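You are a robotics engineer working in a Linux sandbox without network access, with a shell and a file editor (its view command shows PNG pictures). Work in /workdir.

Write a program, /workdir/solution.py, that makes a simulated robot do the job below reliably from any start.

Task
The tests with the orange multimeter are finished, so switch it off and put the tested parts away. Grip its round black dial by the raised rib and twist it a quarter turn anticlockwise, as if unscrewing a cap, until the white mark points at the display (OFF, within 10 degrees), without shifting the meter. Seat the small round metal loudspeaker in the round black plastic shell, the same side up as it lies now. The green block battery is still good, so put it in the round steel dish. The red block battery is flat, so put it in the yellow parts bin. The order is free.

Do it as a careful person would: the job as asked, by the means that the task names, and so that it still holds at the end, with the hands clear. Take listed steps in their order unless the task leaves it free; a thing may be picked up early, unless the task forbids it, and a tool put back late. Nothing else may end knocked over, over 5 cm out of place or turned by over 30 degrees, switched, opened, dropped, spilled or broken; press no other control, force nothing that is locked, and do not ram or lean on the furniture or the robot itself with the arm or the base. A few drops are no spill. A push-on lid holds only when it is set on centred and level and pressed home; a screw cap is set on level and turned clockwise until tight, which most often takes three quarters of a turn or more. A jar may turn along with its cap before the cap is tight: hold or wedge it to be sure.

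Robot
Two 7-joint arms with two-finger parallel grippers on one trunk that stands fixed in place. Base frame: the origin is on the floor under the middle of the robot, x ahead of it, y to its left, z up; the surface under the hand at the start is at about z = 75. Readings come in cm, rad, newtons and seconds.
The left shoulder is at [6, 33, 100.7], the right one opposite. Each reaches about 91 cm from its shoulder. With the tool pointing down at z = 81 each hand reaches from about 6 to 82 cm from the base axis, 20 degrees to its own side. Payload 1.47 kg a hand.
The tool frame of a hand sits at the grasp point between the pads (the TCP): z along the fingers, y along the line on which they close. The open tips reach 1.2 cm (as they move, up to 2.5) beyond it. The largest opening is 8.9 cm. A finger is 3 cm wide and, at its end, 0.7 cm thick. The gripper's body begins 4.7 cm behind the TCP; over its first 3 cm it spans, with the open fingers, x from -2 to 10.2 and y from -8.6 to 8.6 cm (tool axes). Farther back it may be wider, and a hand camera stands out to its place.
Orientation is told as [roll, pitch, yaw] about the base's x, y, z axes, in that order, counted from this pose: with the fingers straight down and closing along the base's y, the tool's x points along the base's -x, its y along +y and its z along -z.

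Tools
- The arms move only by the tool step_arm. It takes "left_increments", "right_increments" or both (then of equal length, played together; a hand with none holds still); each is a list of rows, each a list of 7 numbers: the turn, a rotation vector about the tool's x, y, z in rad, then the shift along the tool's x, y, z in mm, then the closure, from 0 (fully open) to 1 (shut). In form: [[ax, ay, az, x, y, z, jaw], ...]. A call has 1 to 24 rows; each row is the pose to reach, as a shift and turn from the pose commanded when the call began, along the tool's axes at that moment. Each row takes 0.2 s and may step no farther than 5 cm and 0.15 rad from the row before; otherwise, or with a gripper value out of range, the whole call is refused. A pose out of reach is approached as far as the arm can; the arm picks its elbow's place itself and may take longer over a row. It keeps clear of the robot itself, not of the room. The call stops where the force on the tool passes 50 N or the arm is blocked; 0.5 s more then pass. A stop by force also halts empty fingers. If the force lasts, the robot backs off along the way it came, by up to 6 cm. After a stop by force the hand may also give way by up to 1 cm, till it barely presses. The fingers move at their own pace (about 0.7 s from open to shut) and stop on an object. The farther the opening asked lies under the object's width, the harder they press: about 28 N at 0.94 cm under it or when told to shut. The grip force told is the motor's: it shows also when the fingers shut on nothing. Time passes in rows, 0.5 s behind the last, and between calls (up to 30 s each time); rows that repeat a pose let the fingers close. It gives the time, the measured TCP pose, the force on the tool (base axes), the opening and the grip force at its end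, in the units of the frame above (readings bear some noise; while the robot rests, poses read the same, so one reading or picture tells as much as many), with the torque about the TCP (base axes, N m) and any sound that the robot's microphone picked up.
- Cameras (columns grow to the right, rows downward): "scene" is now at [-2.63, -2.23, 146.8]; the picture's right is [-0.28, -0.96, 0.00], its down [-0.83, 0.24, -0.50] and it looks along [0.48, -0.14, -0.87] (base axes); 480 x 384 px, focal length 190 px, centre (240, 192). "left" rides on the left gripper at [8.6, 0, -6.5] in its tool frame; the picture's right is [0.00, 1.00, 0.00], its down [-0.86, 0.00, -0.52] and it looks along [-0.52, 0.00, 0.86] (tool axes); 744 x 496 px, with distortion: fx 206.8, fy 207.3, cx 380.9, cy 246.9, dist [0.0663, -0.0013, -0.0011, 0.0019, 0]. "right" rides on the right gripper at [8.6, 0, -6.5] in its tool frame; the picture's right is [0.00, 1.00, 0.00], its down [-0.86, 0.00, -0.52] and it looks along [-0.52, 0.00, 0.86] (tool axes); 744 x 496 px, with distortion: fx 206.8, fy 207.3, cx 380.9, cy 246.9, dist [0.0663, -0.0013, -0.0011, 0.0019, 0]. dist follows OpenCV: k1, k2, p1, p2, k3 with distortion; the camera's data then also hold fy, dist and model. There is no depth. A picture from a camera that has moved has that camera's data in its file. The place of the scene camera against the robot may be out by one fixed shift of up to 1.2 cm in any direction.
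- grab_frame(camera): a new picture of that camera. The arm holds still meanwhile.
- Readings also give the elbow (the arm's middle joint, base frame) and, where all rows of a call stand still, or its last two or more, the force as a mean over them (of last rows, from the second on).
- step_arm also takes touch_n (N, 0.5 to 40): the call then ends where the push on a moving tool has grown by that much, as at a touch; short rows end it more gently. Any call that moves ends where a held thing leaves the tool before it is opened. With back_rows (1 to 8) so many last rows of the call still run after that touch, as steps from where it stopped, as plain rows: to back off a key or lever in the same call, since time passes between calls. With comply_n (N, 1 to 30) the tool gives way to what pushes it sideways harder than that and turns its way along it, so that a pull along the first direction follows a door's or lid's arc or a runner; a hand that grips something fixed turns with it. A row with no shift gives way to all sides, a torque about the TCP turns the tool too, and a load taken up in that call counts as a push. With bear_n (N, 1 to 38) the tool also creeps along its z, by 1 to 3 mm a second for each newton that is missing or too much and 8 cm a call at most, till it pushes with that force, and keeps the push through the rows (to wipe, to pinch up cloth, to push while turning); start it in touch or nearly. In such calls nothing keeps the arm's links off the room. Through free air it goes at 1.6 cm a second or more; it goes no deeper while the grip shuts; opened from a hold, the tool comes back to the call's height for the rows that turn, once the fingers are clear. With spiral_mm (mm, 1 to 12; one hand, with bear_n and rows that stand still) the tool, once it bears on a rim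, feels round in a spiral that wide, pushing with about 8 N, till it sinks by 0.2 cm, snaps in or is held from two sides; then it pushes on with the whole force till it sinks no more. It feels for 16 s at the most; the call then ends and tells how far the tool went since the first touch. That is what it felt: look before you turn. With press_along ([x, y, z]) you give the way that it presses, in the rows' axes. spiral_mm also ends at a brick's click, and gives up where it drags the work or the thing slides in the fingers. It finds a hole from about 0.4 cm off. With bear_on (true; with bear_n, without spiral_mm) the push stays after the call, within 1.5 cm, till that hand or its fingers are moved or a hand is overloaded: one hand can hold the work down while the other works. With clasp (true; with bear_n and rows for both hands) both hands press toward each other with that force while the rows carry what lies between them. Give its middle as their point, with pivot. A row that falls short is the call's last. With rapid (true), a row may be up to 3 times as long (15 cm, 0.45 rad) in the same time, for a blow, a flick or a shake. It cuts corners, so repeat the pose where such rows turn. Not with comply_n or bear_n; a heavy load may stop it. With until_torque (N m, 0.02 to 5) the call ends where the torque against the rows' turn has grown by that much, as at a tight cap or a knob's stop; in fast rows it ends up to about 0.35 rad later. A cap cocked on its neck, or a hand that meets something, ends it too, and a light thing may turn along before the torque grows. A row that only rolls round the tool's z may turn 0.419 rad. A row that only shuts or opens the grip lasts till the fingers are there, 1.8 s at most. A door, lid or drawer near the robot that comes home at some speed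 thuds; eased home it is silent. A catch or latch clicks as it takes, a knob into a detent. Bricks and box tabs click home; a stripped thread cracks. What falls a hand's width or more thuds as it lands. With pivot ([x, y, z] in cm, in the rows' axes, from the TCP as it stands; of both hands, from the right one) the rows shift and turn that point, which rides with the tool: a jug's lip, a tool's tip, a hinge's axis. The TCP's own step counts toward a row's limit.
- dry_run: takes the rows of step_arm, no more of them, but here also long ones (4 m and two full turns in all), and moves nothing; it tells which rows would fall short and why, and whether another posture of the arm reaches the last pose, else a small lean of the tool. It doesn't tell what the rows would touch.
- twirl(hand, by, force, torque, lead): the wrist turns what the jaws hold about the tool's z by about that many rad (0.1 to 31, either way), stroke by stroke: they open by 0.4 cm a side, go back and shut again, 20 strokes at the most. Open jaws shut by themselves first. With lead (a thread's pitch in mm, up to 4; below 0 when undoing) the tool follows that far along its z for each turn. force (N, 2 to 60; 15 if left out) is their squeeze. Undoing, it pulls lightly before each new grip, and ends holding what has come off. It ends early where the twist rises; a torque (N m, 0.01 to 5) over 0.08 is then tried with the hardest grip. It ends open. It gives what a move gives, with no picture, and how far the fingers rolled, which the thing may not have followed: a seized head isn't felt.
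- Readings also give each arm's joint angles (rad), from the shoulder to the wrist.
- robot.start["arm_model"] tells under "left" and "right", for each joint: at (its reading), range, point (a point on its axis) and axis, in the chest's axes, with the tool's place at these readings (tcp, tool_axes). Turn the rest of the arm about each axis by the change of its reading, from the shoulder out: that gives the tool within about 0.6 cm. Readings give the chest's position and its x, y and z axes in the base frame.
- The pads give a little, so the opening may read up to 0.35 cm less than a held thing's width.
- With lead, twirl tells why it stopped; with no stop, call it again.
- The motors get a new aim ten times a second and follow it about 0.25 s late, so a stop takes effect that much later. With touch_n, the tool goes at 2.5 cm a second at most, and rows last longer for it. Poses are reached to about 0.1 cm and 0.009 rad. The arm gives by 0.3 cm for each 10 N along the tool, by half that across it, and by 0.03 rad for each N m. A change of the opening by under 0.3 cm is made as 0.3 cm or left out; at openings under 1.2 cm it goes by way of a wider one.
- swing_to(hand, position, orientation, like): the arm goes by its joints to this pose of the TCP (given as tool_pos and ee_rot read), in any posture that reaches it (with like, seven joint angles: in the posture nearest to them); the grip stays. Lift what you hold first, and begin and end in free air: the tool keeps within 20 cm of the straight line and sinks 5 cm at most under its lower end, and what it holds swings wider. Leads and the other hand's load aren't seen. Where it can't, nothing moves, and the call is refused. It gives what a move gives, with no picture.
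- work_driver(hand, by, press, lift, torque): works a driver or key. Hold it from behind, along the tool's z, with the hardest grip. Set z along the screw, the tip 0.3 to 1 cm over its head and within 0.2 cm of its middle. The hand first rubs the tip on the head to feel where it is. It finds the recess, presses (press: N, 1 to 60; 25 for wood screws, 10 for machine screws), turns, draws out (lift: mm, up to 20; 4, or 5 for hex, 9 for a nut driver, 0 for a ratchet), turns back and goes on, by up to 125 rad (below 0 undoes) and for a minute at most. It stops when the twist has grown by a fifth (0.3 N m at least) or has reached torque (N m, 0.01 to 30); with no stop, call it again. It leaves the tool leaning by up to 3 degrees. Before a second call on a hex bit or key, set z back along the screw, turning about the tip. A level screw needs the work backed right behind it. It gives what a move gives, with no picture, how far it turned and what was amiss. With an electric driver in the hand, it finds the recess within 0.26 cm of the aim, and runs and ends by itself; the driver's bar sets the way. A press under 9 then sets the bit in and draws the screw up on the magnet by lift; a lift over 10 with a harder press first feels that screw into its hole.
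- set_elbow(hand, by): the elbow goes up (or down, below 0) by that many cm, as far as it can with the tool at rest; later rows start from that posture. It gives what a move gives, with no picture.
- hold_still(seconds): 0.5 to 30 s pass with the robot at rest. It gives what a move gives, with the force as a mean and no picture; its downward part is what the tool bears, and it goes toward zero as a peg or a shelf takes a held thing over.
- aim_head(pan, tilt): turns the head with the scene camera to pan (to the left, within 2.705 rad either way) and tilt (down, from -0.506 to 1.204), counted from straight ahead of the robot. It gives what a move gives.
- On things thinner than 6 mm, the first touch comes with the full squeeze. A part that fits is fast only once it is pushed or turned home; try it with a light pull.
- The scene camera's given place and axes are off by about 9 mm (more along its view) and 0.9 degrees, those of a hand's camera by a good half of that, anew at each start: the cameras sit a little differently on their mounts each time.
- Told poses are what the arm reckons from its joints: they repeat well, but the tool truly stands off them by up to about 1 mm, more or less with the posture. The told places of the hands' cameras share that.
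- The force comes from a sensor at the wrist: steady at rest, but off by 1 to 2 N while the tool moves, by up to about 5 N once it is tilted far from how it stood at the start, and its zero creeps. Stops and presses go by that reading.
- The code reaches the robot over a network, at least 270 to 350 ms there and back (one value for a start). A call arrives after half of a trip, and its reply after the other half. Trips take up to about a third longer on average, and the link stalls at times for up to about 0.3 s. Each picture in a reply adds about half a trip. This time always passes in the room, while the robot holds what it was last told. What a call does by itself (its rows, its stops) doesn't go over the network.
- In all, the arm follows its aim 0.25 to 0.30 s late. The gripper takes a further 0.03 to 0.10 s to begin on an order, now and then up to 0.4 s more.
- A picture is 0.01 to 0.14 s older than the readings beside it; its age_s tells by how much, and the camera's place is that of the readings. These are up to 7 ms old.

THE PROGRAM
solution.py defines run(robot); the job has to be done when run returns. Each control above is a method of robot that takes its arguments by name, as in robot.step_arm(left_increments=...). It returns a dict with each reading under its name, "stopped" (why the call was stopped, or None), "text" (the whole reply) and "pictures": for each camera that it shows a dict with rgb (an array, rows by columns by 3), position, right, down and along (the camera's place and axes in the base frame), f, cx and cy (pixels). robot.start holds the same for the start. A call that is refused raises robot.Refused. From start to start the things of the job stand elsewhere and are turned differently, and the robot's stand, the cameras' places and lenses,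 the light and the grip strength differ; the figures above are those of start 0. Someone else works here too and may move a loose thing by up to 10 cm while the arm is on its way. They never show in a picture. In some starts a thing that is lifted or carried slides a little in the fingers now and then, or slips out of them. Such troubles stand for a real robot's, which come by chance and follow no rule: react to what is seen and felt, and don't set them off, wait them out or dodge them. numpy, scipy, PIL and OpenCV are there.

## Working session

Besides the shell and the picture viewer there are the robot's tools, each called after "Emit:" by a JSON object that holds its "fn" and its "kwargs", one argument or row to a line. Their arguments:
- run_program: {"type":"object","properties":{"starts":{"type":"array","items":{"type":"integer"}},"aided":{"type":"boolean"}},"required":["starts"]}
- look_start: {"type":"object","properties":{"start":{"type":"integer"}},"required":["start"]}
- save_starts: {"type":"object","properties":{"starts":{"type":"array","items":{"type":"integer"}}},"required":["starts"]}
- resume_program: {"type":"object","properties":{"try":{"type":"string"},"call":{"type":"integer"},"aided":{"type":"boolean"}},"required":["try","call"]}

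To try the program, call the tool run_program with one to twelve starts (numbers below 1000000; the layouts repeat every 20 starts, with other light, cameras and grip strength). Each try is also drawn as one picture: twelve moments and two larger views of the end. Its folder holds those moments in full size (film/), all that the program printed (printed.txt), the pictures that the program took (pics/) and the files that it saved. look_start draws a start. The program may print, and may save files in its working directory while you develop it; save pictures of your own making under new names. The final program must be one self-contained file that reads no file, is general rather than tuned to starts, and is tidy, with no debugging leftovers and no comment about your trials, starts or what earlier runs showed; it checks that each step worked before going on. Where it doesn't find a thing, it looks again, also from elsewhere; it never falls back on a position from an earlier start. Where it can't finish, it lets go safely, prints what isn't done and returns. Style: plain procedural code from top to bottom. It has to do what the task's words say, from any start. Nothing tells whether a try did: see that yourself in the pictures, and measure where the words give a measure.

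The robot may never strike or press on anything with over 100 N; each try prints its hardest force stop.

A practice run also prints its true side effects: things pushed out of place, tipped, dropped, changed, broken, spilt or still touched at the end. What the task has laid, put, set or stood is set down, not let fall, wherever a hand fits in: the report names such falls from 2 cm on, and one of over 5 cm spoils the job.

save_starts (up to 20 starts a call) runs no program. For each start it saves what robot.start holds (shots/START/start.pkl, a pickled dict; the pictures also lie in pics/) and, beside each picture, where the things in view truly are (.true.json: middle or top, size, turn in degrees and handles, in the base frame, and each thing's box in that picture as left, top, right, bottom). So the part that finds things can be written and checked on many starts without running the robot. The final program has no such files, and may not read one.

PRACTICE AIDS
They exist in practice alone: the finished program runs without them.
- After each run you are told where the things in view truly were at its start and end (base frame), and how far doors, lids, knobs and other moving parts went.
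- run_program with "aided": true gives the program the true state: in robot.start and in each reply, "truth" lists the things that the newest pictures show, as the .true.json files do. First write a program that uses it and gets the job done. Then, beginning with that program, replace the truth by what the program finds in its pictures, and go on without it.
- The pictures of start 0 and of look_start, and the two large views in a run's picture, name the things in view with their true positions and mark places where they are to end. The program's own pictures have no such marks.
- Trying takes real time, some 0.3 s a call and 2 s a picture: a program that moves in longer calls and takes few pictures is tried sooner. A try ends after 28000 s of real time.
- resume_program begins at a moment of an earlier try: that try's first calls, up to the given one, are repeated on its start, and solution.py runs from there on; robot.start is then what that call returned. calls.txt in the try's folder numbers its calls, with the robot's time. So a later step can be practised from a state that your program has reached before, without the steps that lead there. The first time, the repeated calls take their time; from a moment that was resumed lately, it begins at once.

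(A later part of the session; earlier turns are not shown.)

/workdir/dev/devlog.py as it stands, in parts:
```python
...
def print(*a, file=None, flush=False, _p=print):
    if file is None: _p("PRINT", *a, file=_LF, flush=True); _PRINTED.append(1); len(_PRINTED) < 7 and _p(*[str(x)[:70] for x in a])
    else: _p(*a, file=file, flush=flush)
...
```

View /workdir/runs/019_start321440/film.png

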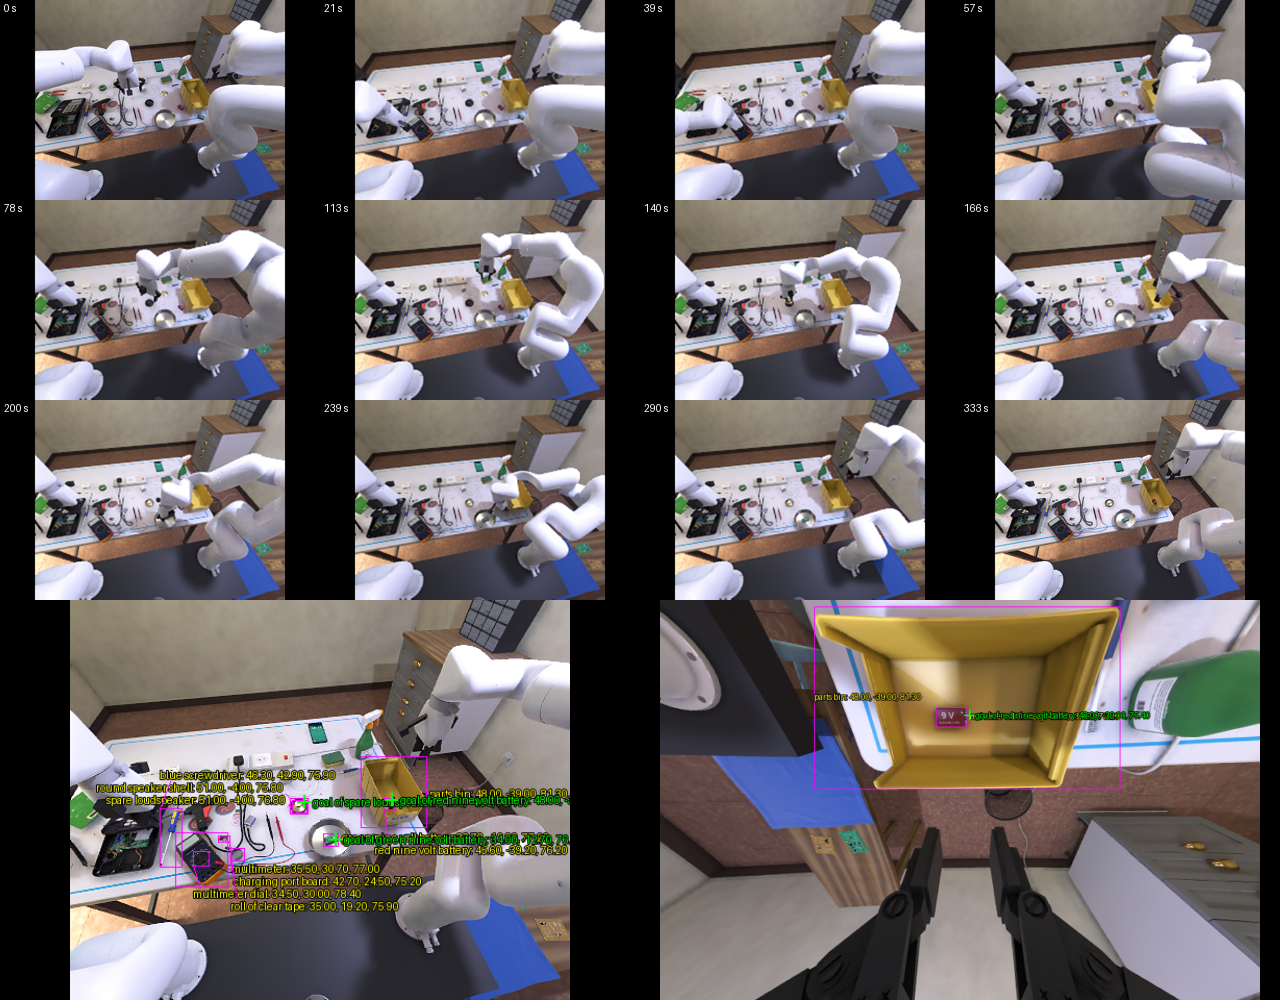

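Emit:
{"fn": "run_program", "kwargs": {
  "starts": [604481,715585,826686,937789,148890,259992,361093,472194]
}}

```text
start 604481: the program ran to its end; ended at 269 s after 165 calls; force stops 0; side effects: none; picture: runs/020_start604481/film.png
truly, at the start (base frame, cm): multimeter dial middle [34.5, 25.0, 78.4], turned to 90.0 degrees (shut 0.0, open 90.0); spare loudspeaker middle [58.8, -29.0, 75.9], turned -27.0 degrees; round speaker shell middle [51.0, -9.0, 75.8], turned -90.0 degrees; green nine volt battery middle [34.4, -25.5, 75.8], turned 103.0 degrees; screw dish top [38.4, -13.2, 76.4], turned -93.0 degrees; red nine volt battery middle [29.4, -29.5, 75.8], turned -98.0 degrees; scrap box top [42.1, -45.2, 75.4], turned -79.0 degrees; red probe middle [43.5, -0.5, 75.7], turned 8.0 degrees; black probe middle [45.0, 3.0, 75.7], turned 8.0 degrees; parts bin middle [42.1, -45.2, 81.2], turned -79.0 degrees; small motor middle [47.7, 9.6, 76.0], turned -122.0 degrees; steel parts dish middle [38.4, -13.2, 77.1], turned -93.0 degrees; cut mains lead middle [45.0, 10.2, 75.4]; charging plug middle [59.2, 4.0, 75.3], turned 10.0 degrees; red test lead middle [31.2, 4.4, 75.7]; black test lead middle [32.3, 9.3, 75.9]
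truly, at the end (base frame, cm): multimeter dial middle [34.6, 25.0, 78.4], turned to 0.1 degrees (shut 0.0, open 90.0); spare loudspeaker middle [51.1, -8.9, 76.8], turned 3.0 degrees; round speaker shell middle [51.1, -8.9, 75.8], turned -90.0 degrees; green nine volt battery middle [38.4, -13.0, 77.2], turned 133.0 degrees; screw dish top [38.4, -13.2, 76.4], turned -93.0 degrees; red nine volt battery middle [39.7, -45.6, 76.2], turned -169.0 degrees; scrap box top [42.1, -45.2, 75.4], turned -79.0 degrees; parts bin middle [42.1, -45.2, 81.3], turned -79.0 degrees; meter hold button middle [39.7, 24.9, 78.3], slid to -0.0 (shut 0.0, open 0.2); multimeter middle [35.6, 25.7, 77.0], turned -53.0 degrees; black lead plug middle [30.1, 19.9, 79.0], turned -53.0 degrees; red lead plug middle [31.2, 18.4, 79.0], turned -53.0 degrees; blue screwdriver middle [46.3, 37.9, 75.9], turned 174.0 degrees; power jack middle [38.1, 17.7, 75.4], turned -110.0 degrees; charging port board middle [42.7, 19.5, 75.2], turned -108.0 degrees; ribbon cable middle [50.0, 47.3, 76.9], its own corners [[47.1, 49.7, 76.2], [47.0, 45.1, 76.2], [51.6, 45.0, 78.8], [51.6, 49.6, 78.8]], 47% lying open
truly, parts that move: multimeter dial turns from 0 (shut) to 90 (open) degrees: 90 at the start, -2 to 90 on the way, 0.1 at the end; meter hold button slides from 0 (shut) to 2 (open) mm: -0 at the start, -0 to -0 on the way, -0 at the end; glue gun trigger slides from 0 (shut) to 11 (open) mm: -0 at the start, -0 to -0 on the way, -0 at the end; speaker key slides from 0 (shut) to 2 (open) mm: -0 at the start, -0 to -0 on the way, -0 at the end; hash key slides from 0 (shut) to 2 (open) mm: -0 at the start, -0 to -0 on the way, -0 at the end; redial key slides from 0 (shut) to 2 (open) mm: -0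 at the start, -0 to -0 on the way, -0 at the end; zero key slides from 0 (shut) to 2 (open) mm: -0 at the start, -0 to -0 on the way, -0 at the end; nine key slides from 0 (shut) to 2 (open) mm: -0 at the start, -0 to -0 on the way, -0 at the end
The multimeter is off and the parts are put away.

start 715585: the program ran to its end; ended at 282 s after 168 calls; force stops 0; side effects: none; picture: runs/020_start715585/film.png
truly, at the start (base frame, cm): multimeter dial middle [39.5, 25.0, 78.4], turned to 90.0 degrees (shut 0.0, open 90.0); spare loudspeaker middle [55.5, -23.2, 75.9], turned 105.0 degrees; round speaker shell middle [53.4, -12.7, 75.8], turned -159.0 degrees; green nine volt battery middle [69.6, -23.3, 75.8], turned -144.0 degrees; screw dish top [39.5, -17.2, 76.4], turned -89.0 degrees; red nine volt battery middle [36.5, -29.1, 75.8], turned 157.0 degrees; scrap box top [53.0, -44.0, 75.4], turned -90.0 degrees; parts bin middle [53.0, -44.0, 81.2], turned -90.0 degrees; red test lead middle [36.2, 4.4, 75.7]; red lead plug middle [36.1, 18.5, 79.0], turned -53.0 degrees; black test lead middle [37.3, 9.3, 75.9]; black lead plug middle [35.0, 19.9, 79.0], turned -53.0 degrees; red probe middle [48.5, -0.5, 75.7], turned 8.0 degrees; roll of clear tape middle [40.0, 14.2, 75.9], turned -90.0 degrees; black probe middle [50.0, 3.0, 75.7], turned 8.0 degrees; cut mains lead middle [50.0, 10.2, 75.4]
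truly, at the end (base frame, cm): multimeter dial middle [39.6, 25.0, 78.4], turned to -0.1 degrees (shut 0.0, open 90.0); spare loudspeaker middle [53.4, -12.6, 76.8], turned 105.0 degrees; round speaker shell middle [53.4, -12.7, 75.8], turned -159.0 degrees; green nine volt battery middle [39.6, -17.4, 77.2], turned -144.0 degrees; screw dish top [39.5, -17.2, 76.4], turned -89.0 degrees; red nine volt battery middle [50.2, -43.9, 76.2], turned -180.0 degrees; scrap box top [53.0, -44.0, 75.4], turned -90.0 degrees; parts bin middle [53.0, -44.0, 81.3], turned -90.0 degrees; black lead plug middle [35.1, 19.9, 79.0], turned -53.0 degrees; meter hold button middle [44.7, 24.9, 78.3], slid to -0.0 (shut 0.0, open 0.2); multimeter middle [40.6, 25.7, 77.0], turned -53.0 degrees; red lead plug middle [36.2, 18.4, 79.0], turned -53.0 degrees; power jack middle [43.1, 17.7, 75.4], turned -110.0 degrees; charging port board middle [47.7, 19.5, 75.2], turned -108.0 degrees; toothbrush middle [72.5, -38.0, 75.8], turned -82.0 degrees; roll of clear tape middle [40.0, 14.2, 75.9], turned -90.0 degrees
truly, parts that move: multimeter dial turns from 0 (shut) to 90 (open) degrees: 90 at the start, -0.7 to 90 on the way, -0.1 at the end; meter hold button slides from 0 (shut) to 2 (open) mm: -0 at the start, -0 to -0 on the way, -0 at the end; glue gun trigger slides from 0 (shut) to 11 (open) mm: -0 at the start, -0 to -0 on the way, -0 at the end; speaker key slides from 0 (shut) to 2 (open) mm: -0 at the start, -0 to -0 on the way, -0 at the end; hash key slides from 0 (shut) to 2 (open) mm: -0 at the start, -0 to -0 on the way, -0 at the end; redial key slides from 0 (shut) to 2 (open) mm: -0 at the start, -0 to -0 on the way, -0 at the end
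The multimeter is off and the parts are put away.

start 826686: the program ran to its end; ended at 272 s after 170 calls; force stops 0; side effects: none; picture: runs/020_start826686/film.png
truly, at the start (base frame, cm): multimeter dial middle [34.5, 25.0, 78.4], turned to 90.0 degrees (shut 0.0, open 90.0); spare loudspeaker middle [58.9, -30.8, 75.9], turned -83.0 degrees; round speaker shell middle [52.4, -14.3, 75.8], turned -89.0 degrees; green nine volt battery middle [42.4, -35.3, 75.8], turned 44.0 degrees; screw dish top [35.6, -17.7, 76.4], turned 176.0 degrees; red nine volt battery middle [49.4, -7.1, 75.8], turned -35.0 degrees; scrap box top [44.8, -48.3, 75.4], turned 92.0 degrees; red probe middle [43.5, -0.5, 75.7], turned 8.0 degrees; black probe middle [45.0, 3.0, 75.7], turned 8.0 degrees; parts bin middle [44.8, -48.3, 81.2], turned 92.0 degrees; small motor middle [47.7, 9.6, 76.0], turned -122.0 degrees; cut mains lead middle [45.0, 10.2, 75.4]; charging plug middle [59.2, 4.0, 75.3], turned 10.0 degrees; red test lead middle [31.2, 4.4, 75.7]; black test lead middle [32.3, 9.3, 75.9]; steel parts dish middle [35.6, -17.7, 77.1], turned 176.0 degrees
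truly, at the end (base frame, cm): multimeter dial middle [34.6, 25.0, 78.4], turned to -0.2 degrees (shut 0.0, open 90.0); spare loudspeaker middle [52.5, -14.3, 76.8], turned -53.0 degrees; round speaker shell middle [52.4, -14.3, 75.8], turned -89.0 degrees; green nine volt battery middle [35.7, -18.0, 77.2], turned 44.0 degrees; screw dish top [35.6, -17.7, 76.4], turned 176.0 degrees; red nine volt battery middle [44.0, -48.4, 76.2], turned 2.0 degrees; scrap box top [44.8, -48.3, 75.4], turned 92.0 degrees; parts bin middle [44.8, -48.3, 81.3], turned 92.0 degrees; meter hold button middle [39.6, 25.0, 78.3], slid to -0.0 (shut 0.0, open 0.2); multimeter middle [35.5, 25.8, 77.0], turned -53.0 degrees; black lead plug middle [30.1, 19.9, 79.0], turned -53.0 degrees; red lead plug middle [31.2, 18.5, 79.0], turned -53.0 degrees; blue screwdriver middle [46.3, 37.9, 75.9], turned 174.0 degrees; power jack middle [38.1, 17.7, 75.4], turned -110.0 degrees; charging port board middle [42.7, 19.5, 75.2], turned -108.0 degrees; ribbon cable middle [50.0, 47.3, 76.9], its own corners [[47.1, 49.7, 76.2], [47.0, 45.1, 76.2], [51.6, 45.0, 78.8], [51.6, 49.6, 78.8]], 47% lying open
truly, parts that move: multimeter dial turns from 0 (shut) to 90 (open) degrees: 90 at the start, -1.2 to 90 on the way, -0.2 at the end; meter hold button slides from 0 (shut) to 2 (open) mm: -0 at the start, -0 to -0 on the way, -0 at the end; glue gun trigger slides from 0 (shut) to 11 (open) mm: -0 at the start, -0 to -0 on the way, -0 at the end; speaker key slides from 0 (shut) to 2 (open) mm: -0 at the start, -0 to -0 on the way, -0 at the end; hash key slides from 0 (shut) to 2 (open) mm: -0 at the start, -0 to -0 on the way, -0 at the end; redial key slides from 0 (shut) to 2 (open) mm: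 -0 at the start, -0 to -0 on the way, -0 at the end; zero key slides from 0 (shut) to 2 (open) mm: -0 at the start, -0 to -0 on the way, -0 at the end; nine key slides from 0 (shut) to 2 (open) mm: -0 at the start, -0 to -0 on the way, -0 at the end
The multimeter is off and the parts are put away.

start 937789: the program ran to its end; ended at 268 s after 163 calls; force stops 0; side effects: none; picture: runs/020_start937789/film.png
truly, at the start (base frame, cm): multimeter dial middle [29.5, 25.0, 78.4], turned to 90.0 degrees (shut 0.0, open 90.0); spare loudspeaker middle [52.1, -27.4, 75.9], turned 143.0 degrees; round speaker shell middle [46.4, -10.0, 75.8], turned 15.0 degrees; green nine volt battery middle [25.0, -33.2, 75.8], turned 13.0 degrees; screw dish top [32.4, -21.0, 76.4], turned 4.0 degrees; red nine volt battery middle [44.2, -23.3, 75.8], turned -133.0 degrees; scrap box top [43.0, -44.0, 75.4], turned -90.0 degrees; parts bin middle [43.0, -44.0, 81.2], turned -90.0 degrees; small spray bottle trigger middle [72.0, -46.9, 93.0], turned to -0.0 degrees (shut 0.0, open 20.0); red probe middle [38.5, -0.5, 75.7], turned 8.0 degrees; black probe middle [40.0, 3.0, 75.7], turned 8.0 degrees; small spray bottle middle [71.0, -44.0, 86.2], turned 110.0 degrees; small motor middle [42.7, 9.6, 76.0], turned -122.0 degrees; toothbrush middle [62.5, -38.0, 75.8], turned -82.0 degrees; cut mains lead middle [40.0, 10.2, 75.4]; red test lead middle [26.2, 4.4, 75.7]
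truly, at the end (base frame, cm): multimeter dial middle [29.6, 25.0, 78.4], turned to -0.0 degrees (shut 0.0, open 90.0); spare loudspeaker middle [46.4, -9.9, 76.8], turned 172.0 degrees; round speaker shell middle [46.4, -9.9, 75.8], turned 15.0 degrees; green nine volt battery middle [32.3, -21.2, 77.2], turned 13.0 degrees; screw dish top [32.4, -21.0, 76.4], turned 4.0 degrees; red nine volt battery middle [40.1, -43.9, 76.2], turned 180.0 degrees; scrap box top [43.0, -44.0, 75.4], turned -90.0 degrees; parts bin middle [43.0, -44.0, 81.3], turned -90.0 degrees; meter hold button middle [34.7, 24.9, 78.3], slid to -0.0 (shut 0.0, open 0.2); multimeter middle [30.6, 25.7, 77.0], turned -53.0 degrees; blue screwdriver middle [41.3, 37.9, 75.9], turned 174.0 degrees; black lead plug middle [25.1, 19.9, 79.0], turned -53.0 degrees; red lead plug middle [26.2, 18.5, 79.0], turned -53.0 degrees; glue gun middle [49.2, 25.0, 76.5], turned -68.0 degrees; ribbon cable middle [45.0, 47.3, 76.9], its own corners [[42.1, 49.7, 76.2], [42.0, 45.1, 76.2], [46.6, 45.0, 78.8], [46.6, 49.6, 78.8]], 47% lying open; glue gun trigger middle [49.5, 25.9, 76.5], slid to -0.0 (shut 0.0, open 1.1)
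truly, parts that move: multimeter dial turns from 0 (shut) to 90 (open) degrees: 90 at the start, -0.5 to 90 on the way, -0 at the end; small spray bottle trigger turns from 0 (shut) to 20 (open) degrees: -0 at the start, -0 to -0 on the way, -0 at the end; meter hold button slides from 0 (shut) to 2 (open) mm: -0 at the start, -0 to -0 on the way, -0 at the end; glue gun trigger slides from 0 (shut) to 11 (open) mm: -0 at the start, -0 to -0 on the way, -0 at the end; speaker key slides from 0 (shut) to 2 (open) mm: -0 at the start, -0 to -0 on the way, -0 at the end; redial key slides from 0 (shut) to 2 (open) mm: -0 at the start, -0 to -0 on the way, -0 at the end; pause key slides from 0 (shut) to 2 (open) mm: -0 at the start, -0 to -0 on the way, -0 at the end; nine key slides from 0 (shut) to 2 (open) mm: -0 at the start, -0 to -0 on the way, -0 at the end
The last look did not show the red battery
The multimeter is off and the parts are put away.

start 148890: the program crashed; ended at 15 s after 12 calls; force stops 0; side effects: none; picture: runs/020_start148890/film.png
truly, at the start (base frame, cm): multimeter dial middle [39.5, 25.0, 78.4], turned to 90.0 degrees (shut 0.0, open 90.0); spare loudspeaker middle [56.7, -23.7, 75.9], turned -37.0 degrees; round speaker shell middle [56.8, -10.4, 75.8], turned 170.0 degrees; green nine volt battery middle [50.5, -33.8, 75.8], turned 133.0 degrees; screw dish top [40.6, -15.5, 76.4], turned 61.0 degrees; red nine volt battery middle [38.8, -29.7, 75.8], turned 128.0 degrees; scrap box top [53.6, -46.5, 75.4], turned 94.0 degrees; parts bin middle [53.6, -46.5, 81.2], turned 94.0 degrees; red probe middle [48.5, -0.5, 75.7], turned 8.0 degrees; black probe middle [50.0, 3.0, 75.7], turned 8.0 degrees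; small motor middle [52.7, 9.6, 76.0], turned -122.0 degrees; red test lead middle [36.2, 4.4, 75.7]; cut mains lead middle [50.0, 10.2, 75.4]; black test lead middle [37.3, 9.3, 75.9]; roll of clear tape middle [40.0, 14.2, 75.9], turned -90.0 degrees; steel parts dish middle [40.6, -15.5, 77.1], turned 61.0 degrees
truly, at the end (base frame, cm): multimeter dial middle [39.5, 25.0, 78.4], turned to 90.0 degrees (shut 0.0, open 90.0); spare loudspeaker middle [56.7, -23.7, 75.9], turned -37.0 degrees; round speaker shell middle [56.8, -10.4, 75.8], turned 170.0 degrees; green nine volt battery middle [50.5, -33.8, 75.8], turned 133.0 degrees; screw dish top [40.6, -15.5, 76.4], turned 61.0 degrees; red nine volt battery middle [38.8, -29.7, 75.8], turned 128.0 degrees; scrap box top [53.6, -46.5, 75.4], turned 94.0 degrees; black lead plug middle [35.0, 19.9, 79.0], turned -53.0 degrees; red lead plug middle [36.1, 18.5, 79.0], turned -53.0 degrees; meter hold button middle [44.6, 25.0, 78.3], slid to -0.0 (shut 0.0, open 0.2); multimeter middle [40.5, 25.7, 77.0], turned -53.0 degrees; power jack middle [43.1, 17.7, 75.4], turned -110.0 degrees; roll of clear tape middle [40.0, 14.2, 75.9], turned -90.0 degrees; charging port board middle [47.7, 19.5, 75.2], turned -108.0 degrees; black test lead middle [37.3, 9.3, 75.9]; parts bin middle [53.6, -46.5, 81.2], turned 94.0 degrees
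truly, parts that move: multimeter dial turns from 0 (shut) to 90 (open) degrees: 90 at the start, 90 to 90 on the way, 90 at the end; meter hold button slides from 0 (shut) to 2 (open) mm: -0 at the start, -0 to -0 on the way, -0 at the end; glue gun trigger slides from 0 (shut) to 11 (open) mm: -0 at the start, -0 to -0 on the way, -0 at the end
n_code
  File "solution.py", line 1145, in run
    switched_off = work_at(robot, "left", switch_off)
  File "solution.py", line 1124, in work_at
    done = safely(step, robot, *arguments)
  File "solution.py", line 1114, in safely
    return bool(step(robot, *arguments))
                ~~~~^^^^^^^^^^^^^^^^^^^
  File "solution.py", line 885, in switch_off
    mark, display = inspect_dial(robot)
                    ~~~~~~~~~~~~^^^^^^^
  File "solution.py", line 849, in inspect_dial
    view = locate(robot, "left", "dial", middle_yaw("left") + turn)
  File "solution.py", line 819, in locate
    survey(robot, hand)
    ~~~~~~^^^^^^^^^^^^^
  File "solution.py", line 779, in survey
    views = [make_view(*view["shot"], mount, state[hand]["tint"]) for view in views]
             ~~~~~~~~~^^^^^^^^^^^^^^^^^^^^^^^^^^^^^^^^^^^^^^^^^^^
  File "solution.py", line 171, in make_view
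    white = np.percentile(bench_colours(view).min(1), 88)
    return _quantile_unchecked(
        a, q, axis, out, overwrite_input, method, keepdims, weights)
    return _ureduce(a,
                    func=_quantile_ureduce_func,
    ...<5 lines>...
                    overwrite_input=overwrite_input,
                    method=method)
    r = func(a, **kwargs)
    result = _quantile(arr,
                       quantiles=q,
    ...<2 lines>...
                       out=out,
                       weights=wgt)
    slices_having_nans = np.isnan(arr[-1, ...])
                                  ~~~^^^^^^^^^
IndexError: index -1 is out of bounds for axis 0 with size 0

start 259992: the program ran to its end; ended at 279 s after 171 calls; force stops 0; side effects: none; picture: runs/020_start259992/film.png
truly, at the start (base frame, cm): multimeter dial middle [34.5, 30.0, 78.4], turned to 90.0 degrees (shut 0.0, open 90.0); spare loudspeaker middle [56.4, -24.7, 75.9], turned -107.0 degrees; round speaker shell middle [51.0, -4.0, 75.8], turned -90.0 degrees; green nine volt battery middle [30.9, -35.4, 75.8], turned 126.0 degrees; screw dish top [38.0, -12.0, 76.4], turned -90.0 degrees; red nine volt battery middle [43.3, -27.3, 75.8], turned 45.0 degrees; scrap box top [48.0, -39.0, 75.4], turned -90.0 degrees; parts bin middle [48.0, -39.0, 81.2], turned -90.0 degrees; red probe middle [43.5, 4.5, 75.7], turned 8.0 degrees; black probe middle [45.0, 8.0, 75.7], turned 8.0 degrees; steel parts dish middle [38.0, -12.0, 77.1], turned -90.0 degrees; small motor middle [47.7, 14.6, 76.0], turned -122.0 degrees; small spray bottle trigger middle [77.0, -41.9, 93.0], turned to -0.0 degrees (shut 0.0, open 20.0); charging cable middle [62.4, -7.0, 75.2]; charging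 plug middle [59.2, 9.0, 75.3], turned 10.0 degrees; cut mains lead middle [45.0, 15.2, 75.4]
truly, at the end (base frame, cm): multimeter dial middle [34.5, 30.0, 78.4], turned to 0.1 degrees (shut 0.0, open 90.0); spare loudspeaker middle [51.1, -4.0, 76.8], turned -111.0 degrees; round speaker shell middle [51.1, -4.0, 75.8], turned -90.0 degrees; green nine volt battery middle [38.3, -11.8, 77.2], turned -85.0 degrees; screw dish top [38.0, -12.0, 76.4], turned -90.0 degrees; red nine volt battery middle [41.9, -39.0, 76.2], turned 0.0 degrees; scrap box top [48.0, -39.0, 75.4], turned -90.0 degrees; parts bin middle [48.0, -39.0, 81.3], turned -90.0 degrees; meter hold button middle [39.6, 29.9, 78.3], slid to -0.0 (shut 0.0, open 0.2); black lead plug middle [29.9, 24.9, 79.0], turned -53.0 degrees; multimeter middle [35.5, 30.7, 77.0], turned -53.0 degrees; red lead plug middle [31.0, 23.4, 79.0], turned -53.0 degrees; power jack middle [38.1, 22.7, 75.4], turned -110.0 degrees; charging port board middle [42.7, 24.5, 75.2], turned -108.0 degrees; roll of clear tape middle [35.0, 19.2, 75.9], turned -90.0 degrees; blue screwdriver middle [46.3, 42.9, 75.9], turned 174.0 degrees
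truly, parts that move: multimeter dial turns from 0 (shut) to 90 (open) degrees: 90 at the start, -1.3 to 90 on the way, 0.1 at the end; small spray bottle trigger turns from 0 (shut) to 20 (open) degrees: -0 at the start, -0 to -0 on the way, -0 at the end; meter hold button slides from 0 (shut) to 2 (open) mm: -0 at the start, -0 to -0 on the way, -0 at the end; speaker key slides from 0 (shut) to 2 (open) mm: -0 at the start, -0 to -0 on the way, -0 at the end
The multimeter is off and the parts are put away.

start 361093: the program ran to its end; ended at 280 s after 168 calls; force stops 0; side effects: none; picture: runs/020_start361093/film.png
truly, at the start (base frame, cm): multimeter dial middle [29.5, 25.0, 78.4], turned to 90.0 degrees (shut 0.0, open 90.0); spare loudspeaker middle [52.8, -27.0, 75.9], turned -79.0 degrees; round speaker shell middle [46.0, -9.0, 75.8], turned -90.0 degrees; green nine volt battery middle [26.0, -38.9, 75.8], turned 128.0 degrees; screw dish top [31.0, -18.6, 76.4], turned -43.0 degrees; red nine volt battery middle [46.9, -18.9, 75.8], turned -87.0 degrees; scrap box top [46.6, -42.4, 75.4], turned 90.0 degrees; parts bin middle [46.6, -42.4, 81.2], turned 90.0 degrees; small spray bottle trigger middle [72.0, -46.9, 93.0], turned to -0.0 degrees (shut 0.0, open 20.0); red probe middle [38.5, -0.5, 75.7], turned 8.0 degrees; black probe middle [40.0, 3.0, 75.7], turned 8.0 degrees; small spray bottle middle [71.0, -44.0, 86.2], turned 110.0 degrees; toothbrush middle [62.5, -38.0, 75.8], turned -82.0 degrees; small motor middle [42.7, 9.6, 76.0], turned -122.0 degrees; steel parts dish middle [31.0, -18.6, 77.1], turned -43.0 degrees; red test lead middle [26.2, 4.4, 75.7]
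truly, at the end (base frame, cm): multimeter dial middle [29.6, 25.1, 78.4], turned to -0.0 degrees (shut 0.0, open 90.0); spare loudspeaker middle [46.1, -8.9, 76.8], turned -49.0 degrees; round speaker shell middle [46.1, -8.9, 75.8], turned -90.0 degrees; green nine volt battery middle [30.7, -19.0, 77.2], turned 53.0 degrees; screw dish top [31.0, -18.6, 76.4], turned -43.0 degrees; red nine volt battery middle [45.8, -42.4, 76.2], turned -180.0 degrees; scrap box top [46.6, -42.4, 75.4], turned 90.0 degrees; parts bin middle [46.6, -42.4, 81.3], turned 90.0 degrees; meter hold button middle [34.7, 25.0, 78.3], slid to -0.0 (shut 0.0, open 0.2); multimeter middle [30.6, 25.8, 77.0], turned -53.0 degrees; small spray bottle trigger middle [72.0, -46.9, 93.0], turned to -0.0 degrees (shut 0.0, open 20.0); blue screwdriver middle [41.3, 37.9, 75.9], turned 174.0 degrees; black lead plug middle [25.1, 20.0, 79.0], turned -53.0 degrees; red lead plug middle [26.1, 18.6, 79.0], turned -53.0 degrees; glue gun middle [49.2, 25.0, 76.5], turned -68.0 degrees; ribbon cable middle [45.0, 47.3, 76.9], its own corners [[42.1, 49.7, 76.2], [42.0, 45.1, 76.2], [46.6, 45.0, 78.8], [46.6, 49.6, 78.8]], 47% lying open
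truly, parts that move: multimeter dial turns from 0 (shut) to 90 (open) degrees: 90 at the start, -1.1 to 90 on the way, -0 at the end; small spray bottle trigger turns from 0 (shut) to 20 (open) degrees: -0 at the start, -0 to -0 on the way, -0 at the end; meter hold button slides from 0 (shut) to 2 (open) mm: -0 at the start, -0 to -0 on the way, -0 at the end; glue gun trigger slides from 0 (shut) to 11 (open) mm: -0 at the start, -0 to -0 on the way, -0 at the end; speaker key slides from 0 (shut) to 2 (open) mm: -0 at the start, -0 to -0 on the way, -0 at the end; redial key slides from 0 (shut) to 2 (open) mm: -0 at the start, -0 to -0 on the way, -0 at the end; pause key slides from 0 (shut) to 2 (open) mm: -0 at the start, -0 to -0 on the way, -0 at the end; nine key slides from 0 (shut) to 2 (open) mm: -0 at the start, -0 to -0 on the way, -0 at the end
The multimeter is off and the parts are put away.

start 472194: the program ran to its end; ended at 274 s after 166 calls; force stops 0; side effects: none; picture: runs/020_start472194/film.png
truly, at the start (base frame, cm): multimeter dial middle [39.5, 25.0, 78.4], turned to 90.0 degrees (shut 0.0, open 90.0); spare loudspeaker middle [64.8, -32.1, 75.9], turned 90.0 degrees; round speaker shell middle [56.0, -9.0, 75.8], turned -90.0 degrees; green nine volt battery middle [50.2, -30.6, 75.8], turned -111.0 degrees; screw dish top [43.0, -17.0, 76.4], turned -90.0 degrees; red nine volt battery middle [65.1, -23.1, 75.8], turned 118.0 degrees; scrap box top [49.4, -44.8, 75.4], turned 85.0 degrees; red probe middle [48.5, -0.5, 75.7], turned 8.0 degrees; black probe middle [50.0, 3.0, 75.7], turned 8.0 degrees; parts bin middle [49.4, -44.8, 81.2], turned 85.0 degrees; small motor middle [52.7, 9.6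, 76.0], turned -122.0 degrees; cut mains lead middle [50.0, 10.2, 75.4]; charging plug middle [64.2, 4.0, 75.3], turned 10.0 degrees; red test lead middle [36.2, 4.4, 75.7]; steel parts dish middle [43.0, -17.0, 77.1], turned -90.0 degrees; glue gun cord middle [56.8, 16.2, 75.7]
truly, at the end (base frame, cm): multimeter dial middle [39.5, 25.0, 78.4], turned to -0.1 degrees (shut 0.0, open 90.0); spare loudspeaker middle [56.1, -9.2, 76.8], turned 90.0 degrees; round speaker shell middle [56.1, -9.1, 75.8], turned -90.0 degrees; green nine volt battery middle [43.2, -17.3, 77.2], turned -110.0 degrees; screw dish top [43.0, -17.0, 76.4], turned -90.0 degrees; red nine volt battery middle [48.9, -44.9, 76.2], turned -5.0 degrees; scrap box top [49.4, -44.8, 75.4], turned 85.0 degrees; parts bin middle [49.4, -44.8, 81.3], turned 85.0 degrees; black lead plug middle [35.0, 19.9, 79.0], turned -53.0 degrees; meter hold button middle [44.6, 24.9, 78.3], slid to -0.0 (shut 0.0, open 0.2); multimeter middle [40.5, 25.7, 77.0], turned -53.0 degrees; red lead plug middle [36.1, 18.5, 79.0], turned -53.0 degrees; power jack middle [43.1, 17.7, 75.4], turned -110.0 degrees; charging port board middle [47.7, 19.5, 75.2], turned -108.0 degrees; roll of clear tape middle [40.0, 14.2, 75.9], turned -90.0 degrees; blue screwdriver middle [51.3, 37.9, 75.9], turned 174.0 degrees
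truly, parts that move: multimeter dial turns from 0 (shut) to 90 (open) degrees: 90 at the start, -0.7 to 90 on the way, -0.1 at the end; meter hold button slides from 0 (shut) to 2 (open) mm: -0 at the start, -0 to -0 on the way, -0 at the end; glue gun trigger slides from 0 (shut) to 11 (open) mm: -0 at the start, -0 to -0 on the way, -0 at the end; speaker key slides from 0 (shut) to 2 (open) mm: -0 at the start, -0 to -0 on the way, -0 at the end; hash key slides from 0 (shut) to 2 (open) mm: -0 at the start, -0 to -0 on the way, -0 at the end; small spray bottle trigger turns from 0 (shut) to 20 (open) degrees: -0 at the start, -0 to -0 on the way, -0 at the end
The multimeter is off and the parts are put away.
```

```bash
cd /workdir && ls runs/020_start148890 runs/020_start148890/pics && cat runs/020_start148890/calls.txt | cut -c1-200 && cat dev/load.py && cat dev/ed.py
```

```text
runs/020_start148890:
calls.txt
film
film.png
pics
printed.txt
solution.py

runs/020_start148890/pics:
000_left.json
000_left.png
000_right.json
000_right.png
000_scene.json
000_scene.png
003_left.json
003_left.png
007_left.json
007_left.png
010_left.json
010_left.png
014_left.json
014_left.png
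1 0.2 s dry_run
2 2.4 s step_arm
3 2.7 s grab_frame
4 3.2 s dry_run
5 6.3 s step_arm
6 6.7 s grab_frame
7 7.1 s dry_run
8 10.2 s step_arm
9 10.5 s grab_frame
10 10.9 s dry_run
11 14.0 s step_arm
12 14.3 s grab_frame
import pickle, json, numpy as np, cv2, os, sys, glob
T=json.load(open('/workdir/dev/truth.json'))
def build():
    src=''.join(open(p).read() for p in sorted(glob.glob('/workdir/dev/p[0-9]_*.py')))
    open('/workdir/dev/sol.py','w').write(src)
    import importlib, sol; importlib.reload(sol); return sol
S=build()
def entries(d):
    L=pickle.load(open(d+'/views.pkl','rb'))
    files=[f for f in sorted(glob.glob(d+'/pics/*_left.png')+glob.glob(d+'/pics/*_right.png'),key=lambda f:int(os.path.basename(f).split('_')[0])) if not os.path.basename(f).startswith('000')]
    for e,f in zip(L,files): e['file']=f
    for e in L[:40]:
        if not e['mount'].any():
            later=[x['mount'] for x in L if x['cam']==e['cam'] and x['mount'].any()]
            e['mount1']=later[0] if later else e['mount']
    for c in 'left','right':
        E=[e for e in L if e['cam']==c]
        if E and 'tint' in E[-1]: tint=E[-1]['tint']
        elif E:
            for e in E: e['tint']=1.0
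            tint=S.bench_tint([view(e) for e in E[:4]])
        for e in E: e['tint']=tint
    return L
def view(e,mount=None):
    pic=dict(e['pic']); pic['rgb']=cv2.imread(e['file'])[...,::-1]
    S.places.clear(); S.places.update({a:b.copy() for a,b in e['places'].items()})
    return S.make_view(pic,e['pose'],e['opening'],e.get('mount1',e['mount']) if mount is None else mount,e['tint'])
def rundirs(*runs): return [d for r in runs for d in sorted(glob.glob(f'/workdir/runs/{r}_start*'),key=lambda d:int(d.split('start')[-1]))]
def rep(path,*pairs):
    s=open(path).read()
    for a,b in zip(pairs[::2],pairs[1::2]):
        assert s.count(a)==1,(path,s.count(a),a[:80])
        s=s.replace(a,b)
    open(path,'w').write(s)
def func(path,name,new):
    import re
    s=open(path).read()
    m=re.search(r'^def '+name+r'\(.*?(?=^def |^# -----|\Z)',s,re.S|re.M); assert m,name
    s=s[:m.start()]+(new.strip('\n')+'\n\n\n' if new else '')+s[m.end():]
    if path.startswith('p6'): s=s.rstrip('\n')+'\n'
    open(path,'w').write(s)
```

```bash
cd /workdir && python3 - <<'E'
import cv2,glob,numpy as np
fs=sorted(glob.glob('runs/020_start148890/pics/*left.png'))
print(fs)
ims=[cv2.imread(f) for f in fs][-4:]
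cv2.imwrite('dev/crash148890.png',np.vstack([np.hstack(ims[:2]),np.hstack(ims[2:4])]))
for im in ims: print(im.reshape(-1,3).mean(0),(im.max(2)>=250).mean())
E
```

```text
['runs/020_start148890/pics/000_left.png', 'runs/020_start148890/pics/003_left.png', 'runs/020_start148890/pics/007_left.png', 'runs/020_start148890/pics/010_left.png', 'runs/020_start148890/pics/014_left.png']
[122.42061492 111.81004217 114.5325426 ] 4.606746444675685e-05
[84.49254791 77.90007967 80.01300457] 0.0007587582379465834
[96.31508791 87.80282312 91.64740234] 1.8968955948664586e-05
[95.82934985 86.02210967 89.78412786] 0.001712625737079431
```

View /workdir/dev/crash148890.png

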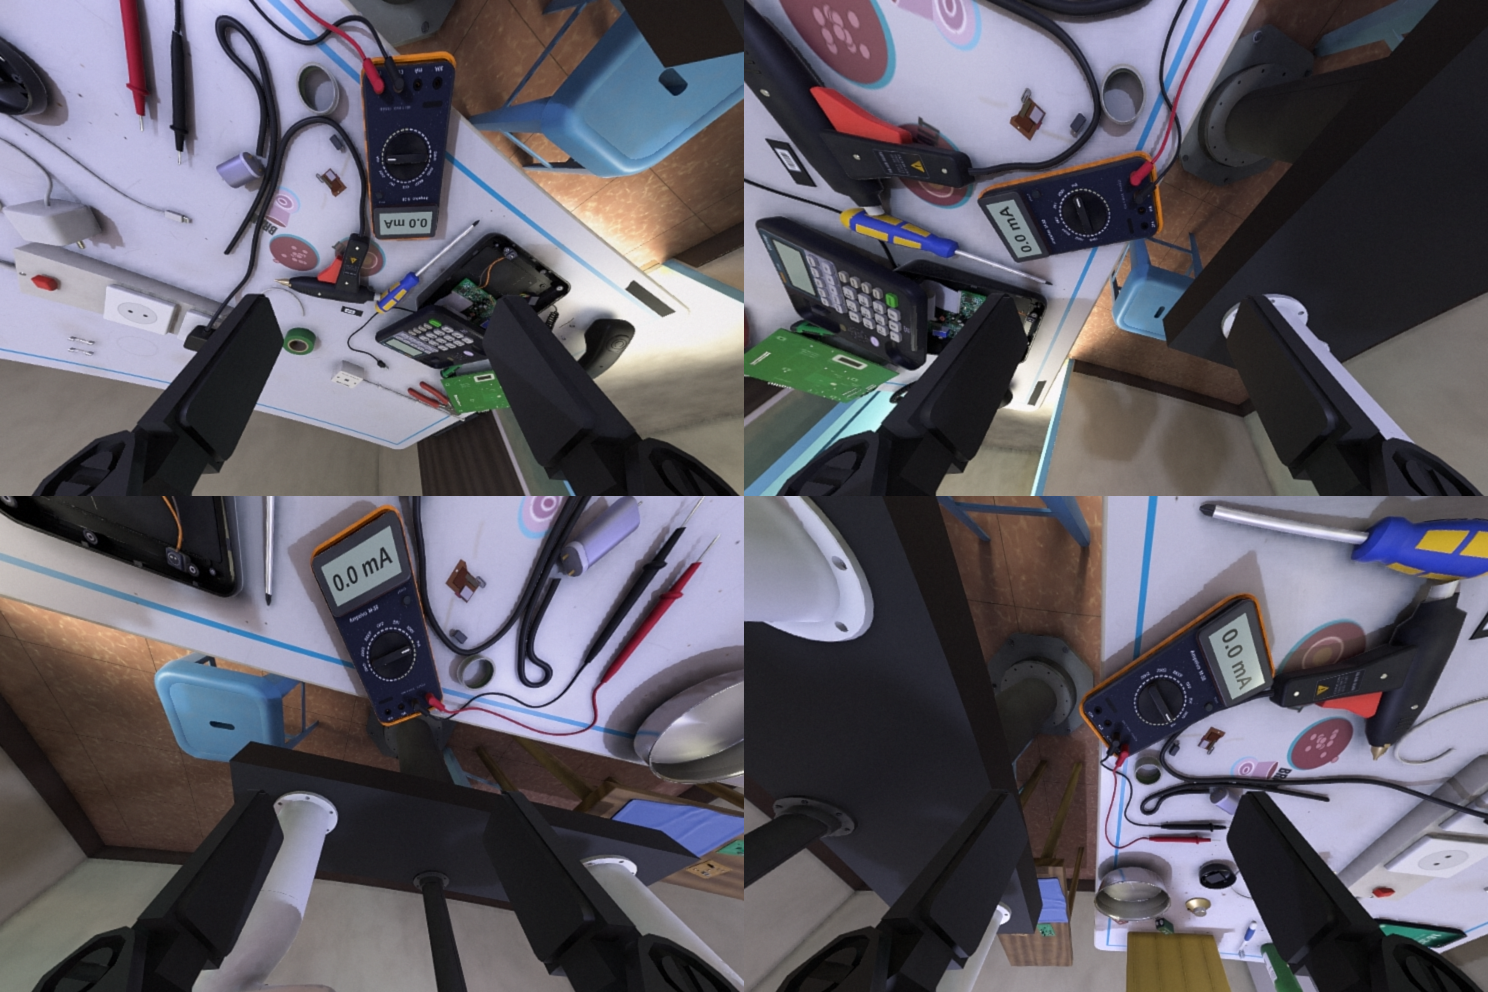

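```bash
cd /workdir && cat runs/020_start148890/pics/003_left.json; echo; cat dev/devlog.py; cat dev/p2_cam.py | sed -n 1,10p; ls dev
```

```text
{"position": [36.8, 20.15, 104.55], "right": [-0.5659, 0.8245, -0.0038], "down": [0.7032, 0.4851, 0.5198], "along": [0.4304, 0.2914, -0.8543], "f": 206.8, "cx": 380.9, "cy": 246.9, "fy": 207.3, "dist": [0.0663, -0.0013, -0.0011, 0.0019, 0], "model": "radial", "age_s": 0.102}


# ================================================================ development logging
import pickle as _pickle, time as _time
_LF = open("log.txt", "w"); _VIEWS = []; _ARM = []; _PRINTED = []; _TRUTH = {}
_SHORT = {"spare loudspeaker": "speaker", "round speaker shell": "shell", "green nine volt battery": "green", "red nine volt battery": "red",
          "screw dish": "dish", "parts bin": "bin", "multimeter dial": "dial"}
def _log(*a): print(*a, file=_LF, flush=True)
def _r(a, n=2): return np.round(np.array(a, float), n).tolist()
def print(*a, file=None, flush=False, _p=print):
    if file is None: _p("PRINT", *a, file=_LF, flush=True); _PRINTED.append(1); len(_PRINTED) < 7 and _p(*[str(x)[:70] for x in a])
    else: _p(*a, file=file, flush=flush)
class _Robot:
    def __init__(self, robot): self.robot, self.start, self.Refused, self.n = robot, robot.start, robot.Refused, 0
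    def __getattr__(self, method):
        def call(**k):
            self.n += 1
            r = getattr(self.robot, method)(**k)
            changes = []
            for t in r.get("truth") or []:
                n = _SHORT.get(t["name"])
                if n:
                    v = [*(t.get("centre") or t.get("top")), t.get("yaw", t.get("now")), t.get("tilt", 0)]
                    if _TRUTH.get(n) != v: changes.append(f"{n}={v}")
                    _TRUTH[n] = v
            if "t" in r and "right_elbow" in r: _ARM.append((self.n, r["right_tool_pos"], r["right_ee_rot"], r["right_elbow"], r["right_joint angles"], state["right"]["load"] if "right" in state else None, dict(_TRUTH), r["right_opening"], r["t"]))
            if method == "step_arm":
                h = "left" if "left_increments" in k else "right"
                heard = [l for l in r["text"].split("\n") if "heard" in l]
                _log(self.n, "t", r["t"], h[0], len(k[h + "_increments"]), {a: b for a, b in k.items() if "incr" not in a} or "", r[h + "_tool_pos"], r[h + "_ee_rot"],
                     "op", r[h + "_opening"], "F", r[h + "_force"], "E%.0f" % r[h + "_elbow"][2], "STOP " + r["stopped"][-60:] if r["stopped"] else "", *heard, *changes)
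            elif method == "dry_run":
                if "every row is in reach" not in r["text"]: _log(self.n, "dry", {a: b for a, b in r.items() if a not in ("text", "truth")})
            else:
                _log(self.n, method, k, *changes)
                h = k.get("camera")
                if h in ("left", "right"):
                    _VIEWS.append(dict(n=self.n, cam=h, pic={a: b for a, b in r["pictures"][h].items() if a != "rgb"}, pose=state[h]["pose"].copy(), opening=state["reply"][h + "_opening"],
                                       mount=state[h]["mount"].copy(), truth=dict(_TRUTH), places={a: b.copy() for a, b in places.items()}, load=state[h]["load"], tag=list(_STACK), sights=[],
                                       tint=state[h]["tint"], underside=state.get("underside"), grip=state.get("grip")))
            return r
        return call
_STACK = []
def _wrap(name):
    f = globals()[name]
    def g(*a, **k):
        _STACK.append(name + ":" + ",".join(x for x in a if isinstance(x, str) and x not in ("left", "right")))
        try: r = f(*a, **k)
        finally: _STACK.pop()
        if name == "sight":
            p, t = places.get(a[0]), _TRUTH.get(a[0])
            e = "" if not r or t is None else ("err", _r(p[:2] - t[:2]), round(float(np.degrees((p[2] - np.radians(t[3] + 90 * (a[0] == "bin")) + np.pi / 2) % np.pi - np.pi / 2)), 1) if a[0] in ("red", "green", "bin") else "")
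            _log("   SIGHT", a[0], len(a[1]), _r(p) if r else None, *e)
            _VIEWS[-1]["sights"].append((a[0], len(a[1]), np.array(a[2]), a[3], p.copy() if r else None))
        elif name == "read_dial": _log("   DIAL", r and _r(np.degrees(wrapped(np.array(r))), 1))
        elif name in ("calibrate", "plan_release", "free_spot", "speaker_slide"): _log("  ", name.upper(), None if r is None else _r(r, 3))
        elif name == "plan_grip": _log("   GRIP", a[1], _r(r[0]), r[1])
        elif name == "trim_camera": _log("   TRIM", _r(state["right"]["mount"], 3))
        elif name in ("at_home", "switch_off", "feel_for_seat") or (name == "bin_has_moved" and r): _log("  ", name.upper(), *[x for x in a[1:] if isinstance(x, str)], r)
        return r
    globals()[name] = g
for _n in "sight read_dial calibrate plan_release plan_grip free_spot trim_camera at_home switch_off survey locate pick_up set_down twist_dial speaker_slide feel_for_seat bin_has_moved".split():
    if _n in globals(): _wrap(_n)
_run = run
def run(robot):
    try: _run(_Robot(robot))
    finally: _pickle.dump(_VIEWS, open("views.pkl", "wb")); _pickle.dump(_ARM, open("arm.pkl", "wb")); _log("END", _TRUTH)
# ---------------------------------------------------------------- pictures

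def mounted(view, mount):
    """Place and axes (columns right, down, along) of a view's camera, corrected by its mounting error."""
    return view["told_at"] + view["told_axes"] @ mount[:3], view["told_axes"] @ Rotation.from_rotvec(mount[3:]).as_matrix()


def project(view, points):
    x, y, z = np.moveaxis((points - view["at"]) @ view["axes"], -1, 0)
    x, y = x / np.maximum(z, 1e-3), y / np.maximum(z, 1e-3)
a.png
b.png
build.sh
crash148890.png
crop.py
devlog.py
ed.py
ev.sh
faces.pkl
faults.py
hands0.png
lab3.pkl
lab4.pkl
lg.sh
load.py
old
p1_head.py
p2_cam.py
p3_find.py
p4_move.py
p5_look.py
p6_job.py
scene0.png
scene1.png
slides.py
sol.py
t5.py
tab.py
tb.py
tb4.py
tb5.py
tbat.py
tbat2.py
tbin.py
tbin2.py
tbin3.py
tcal.py
tcal2.py
tdet.py
thand.py
tlab2.py
tlab3.py
tlab4.py
tlab5.py
tlabel.py
tmask.py
tmov.py
tplan.py
trel.py
truth.json
tw.py
vis.py
x_elb.py
x_seat.py
```

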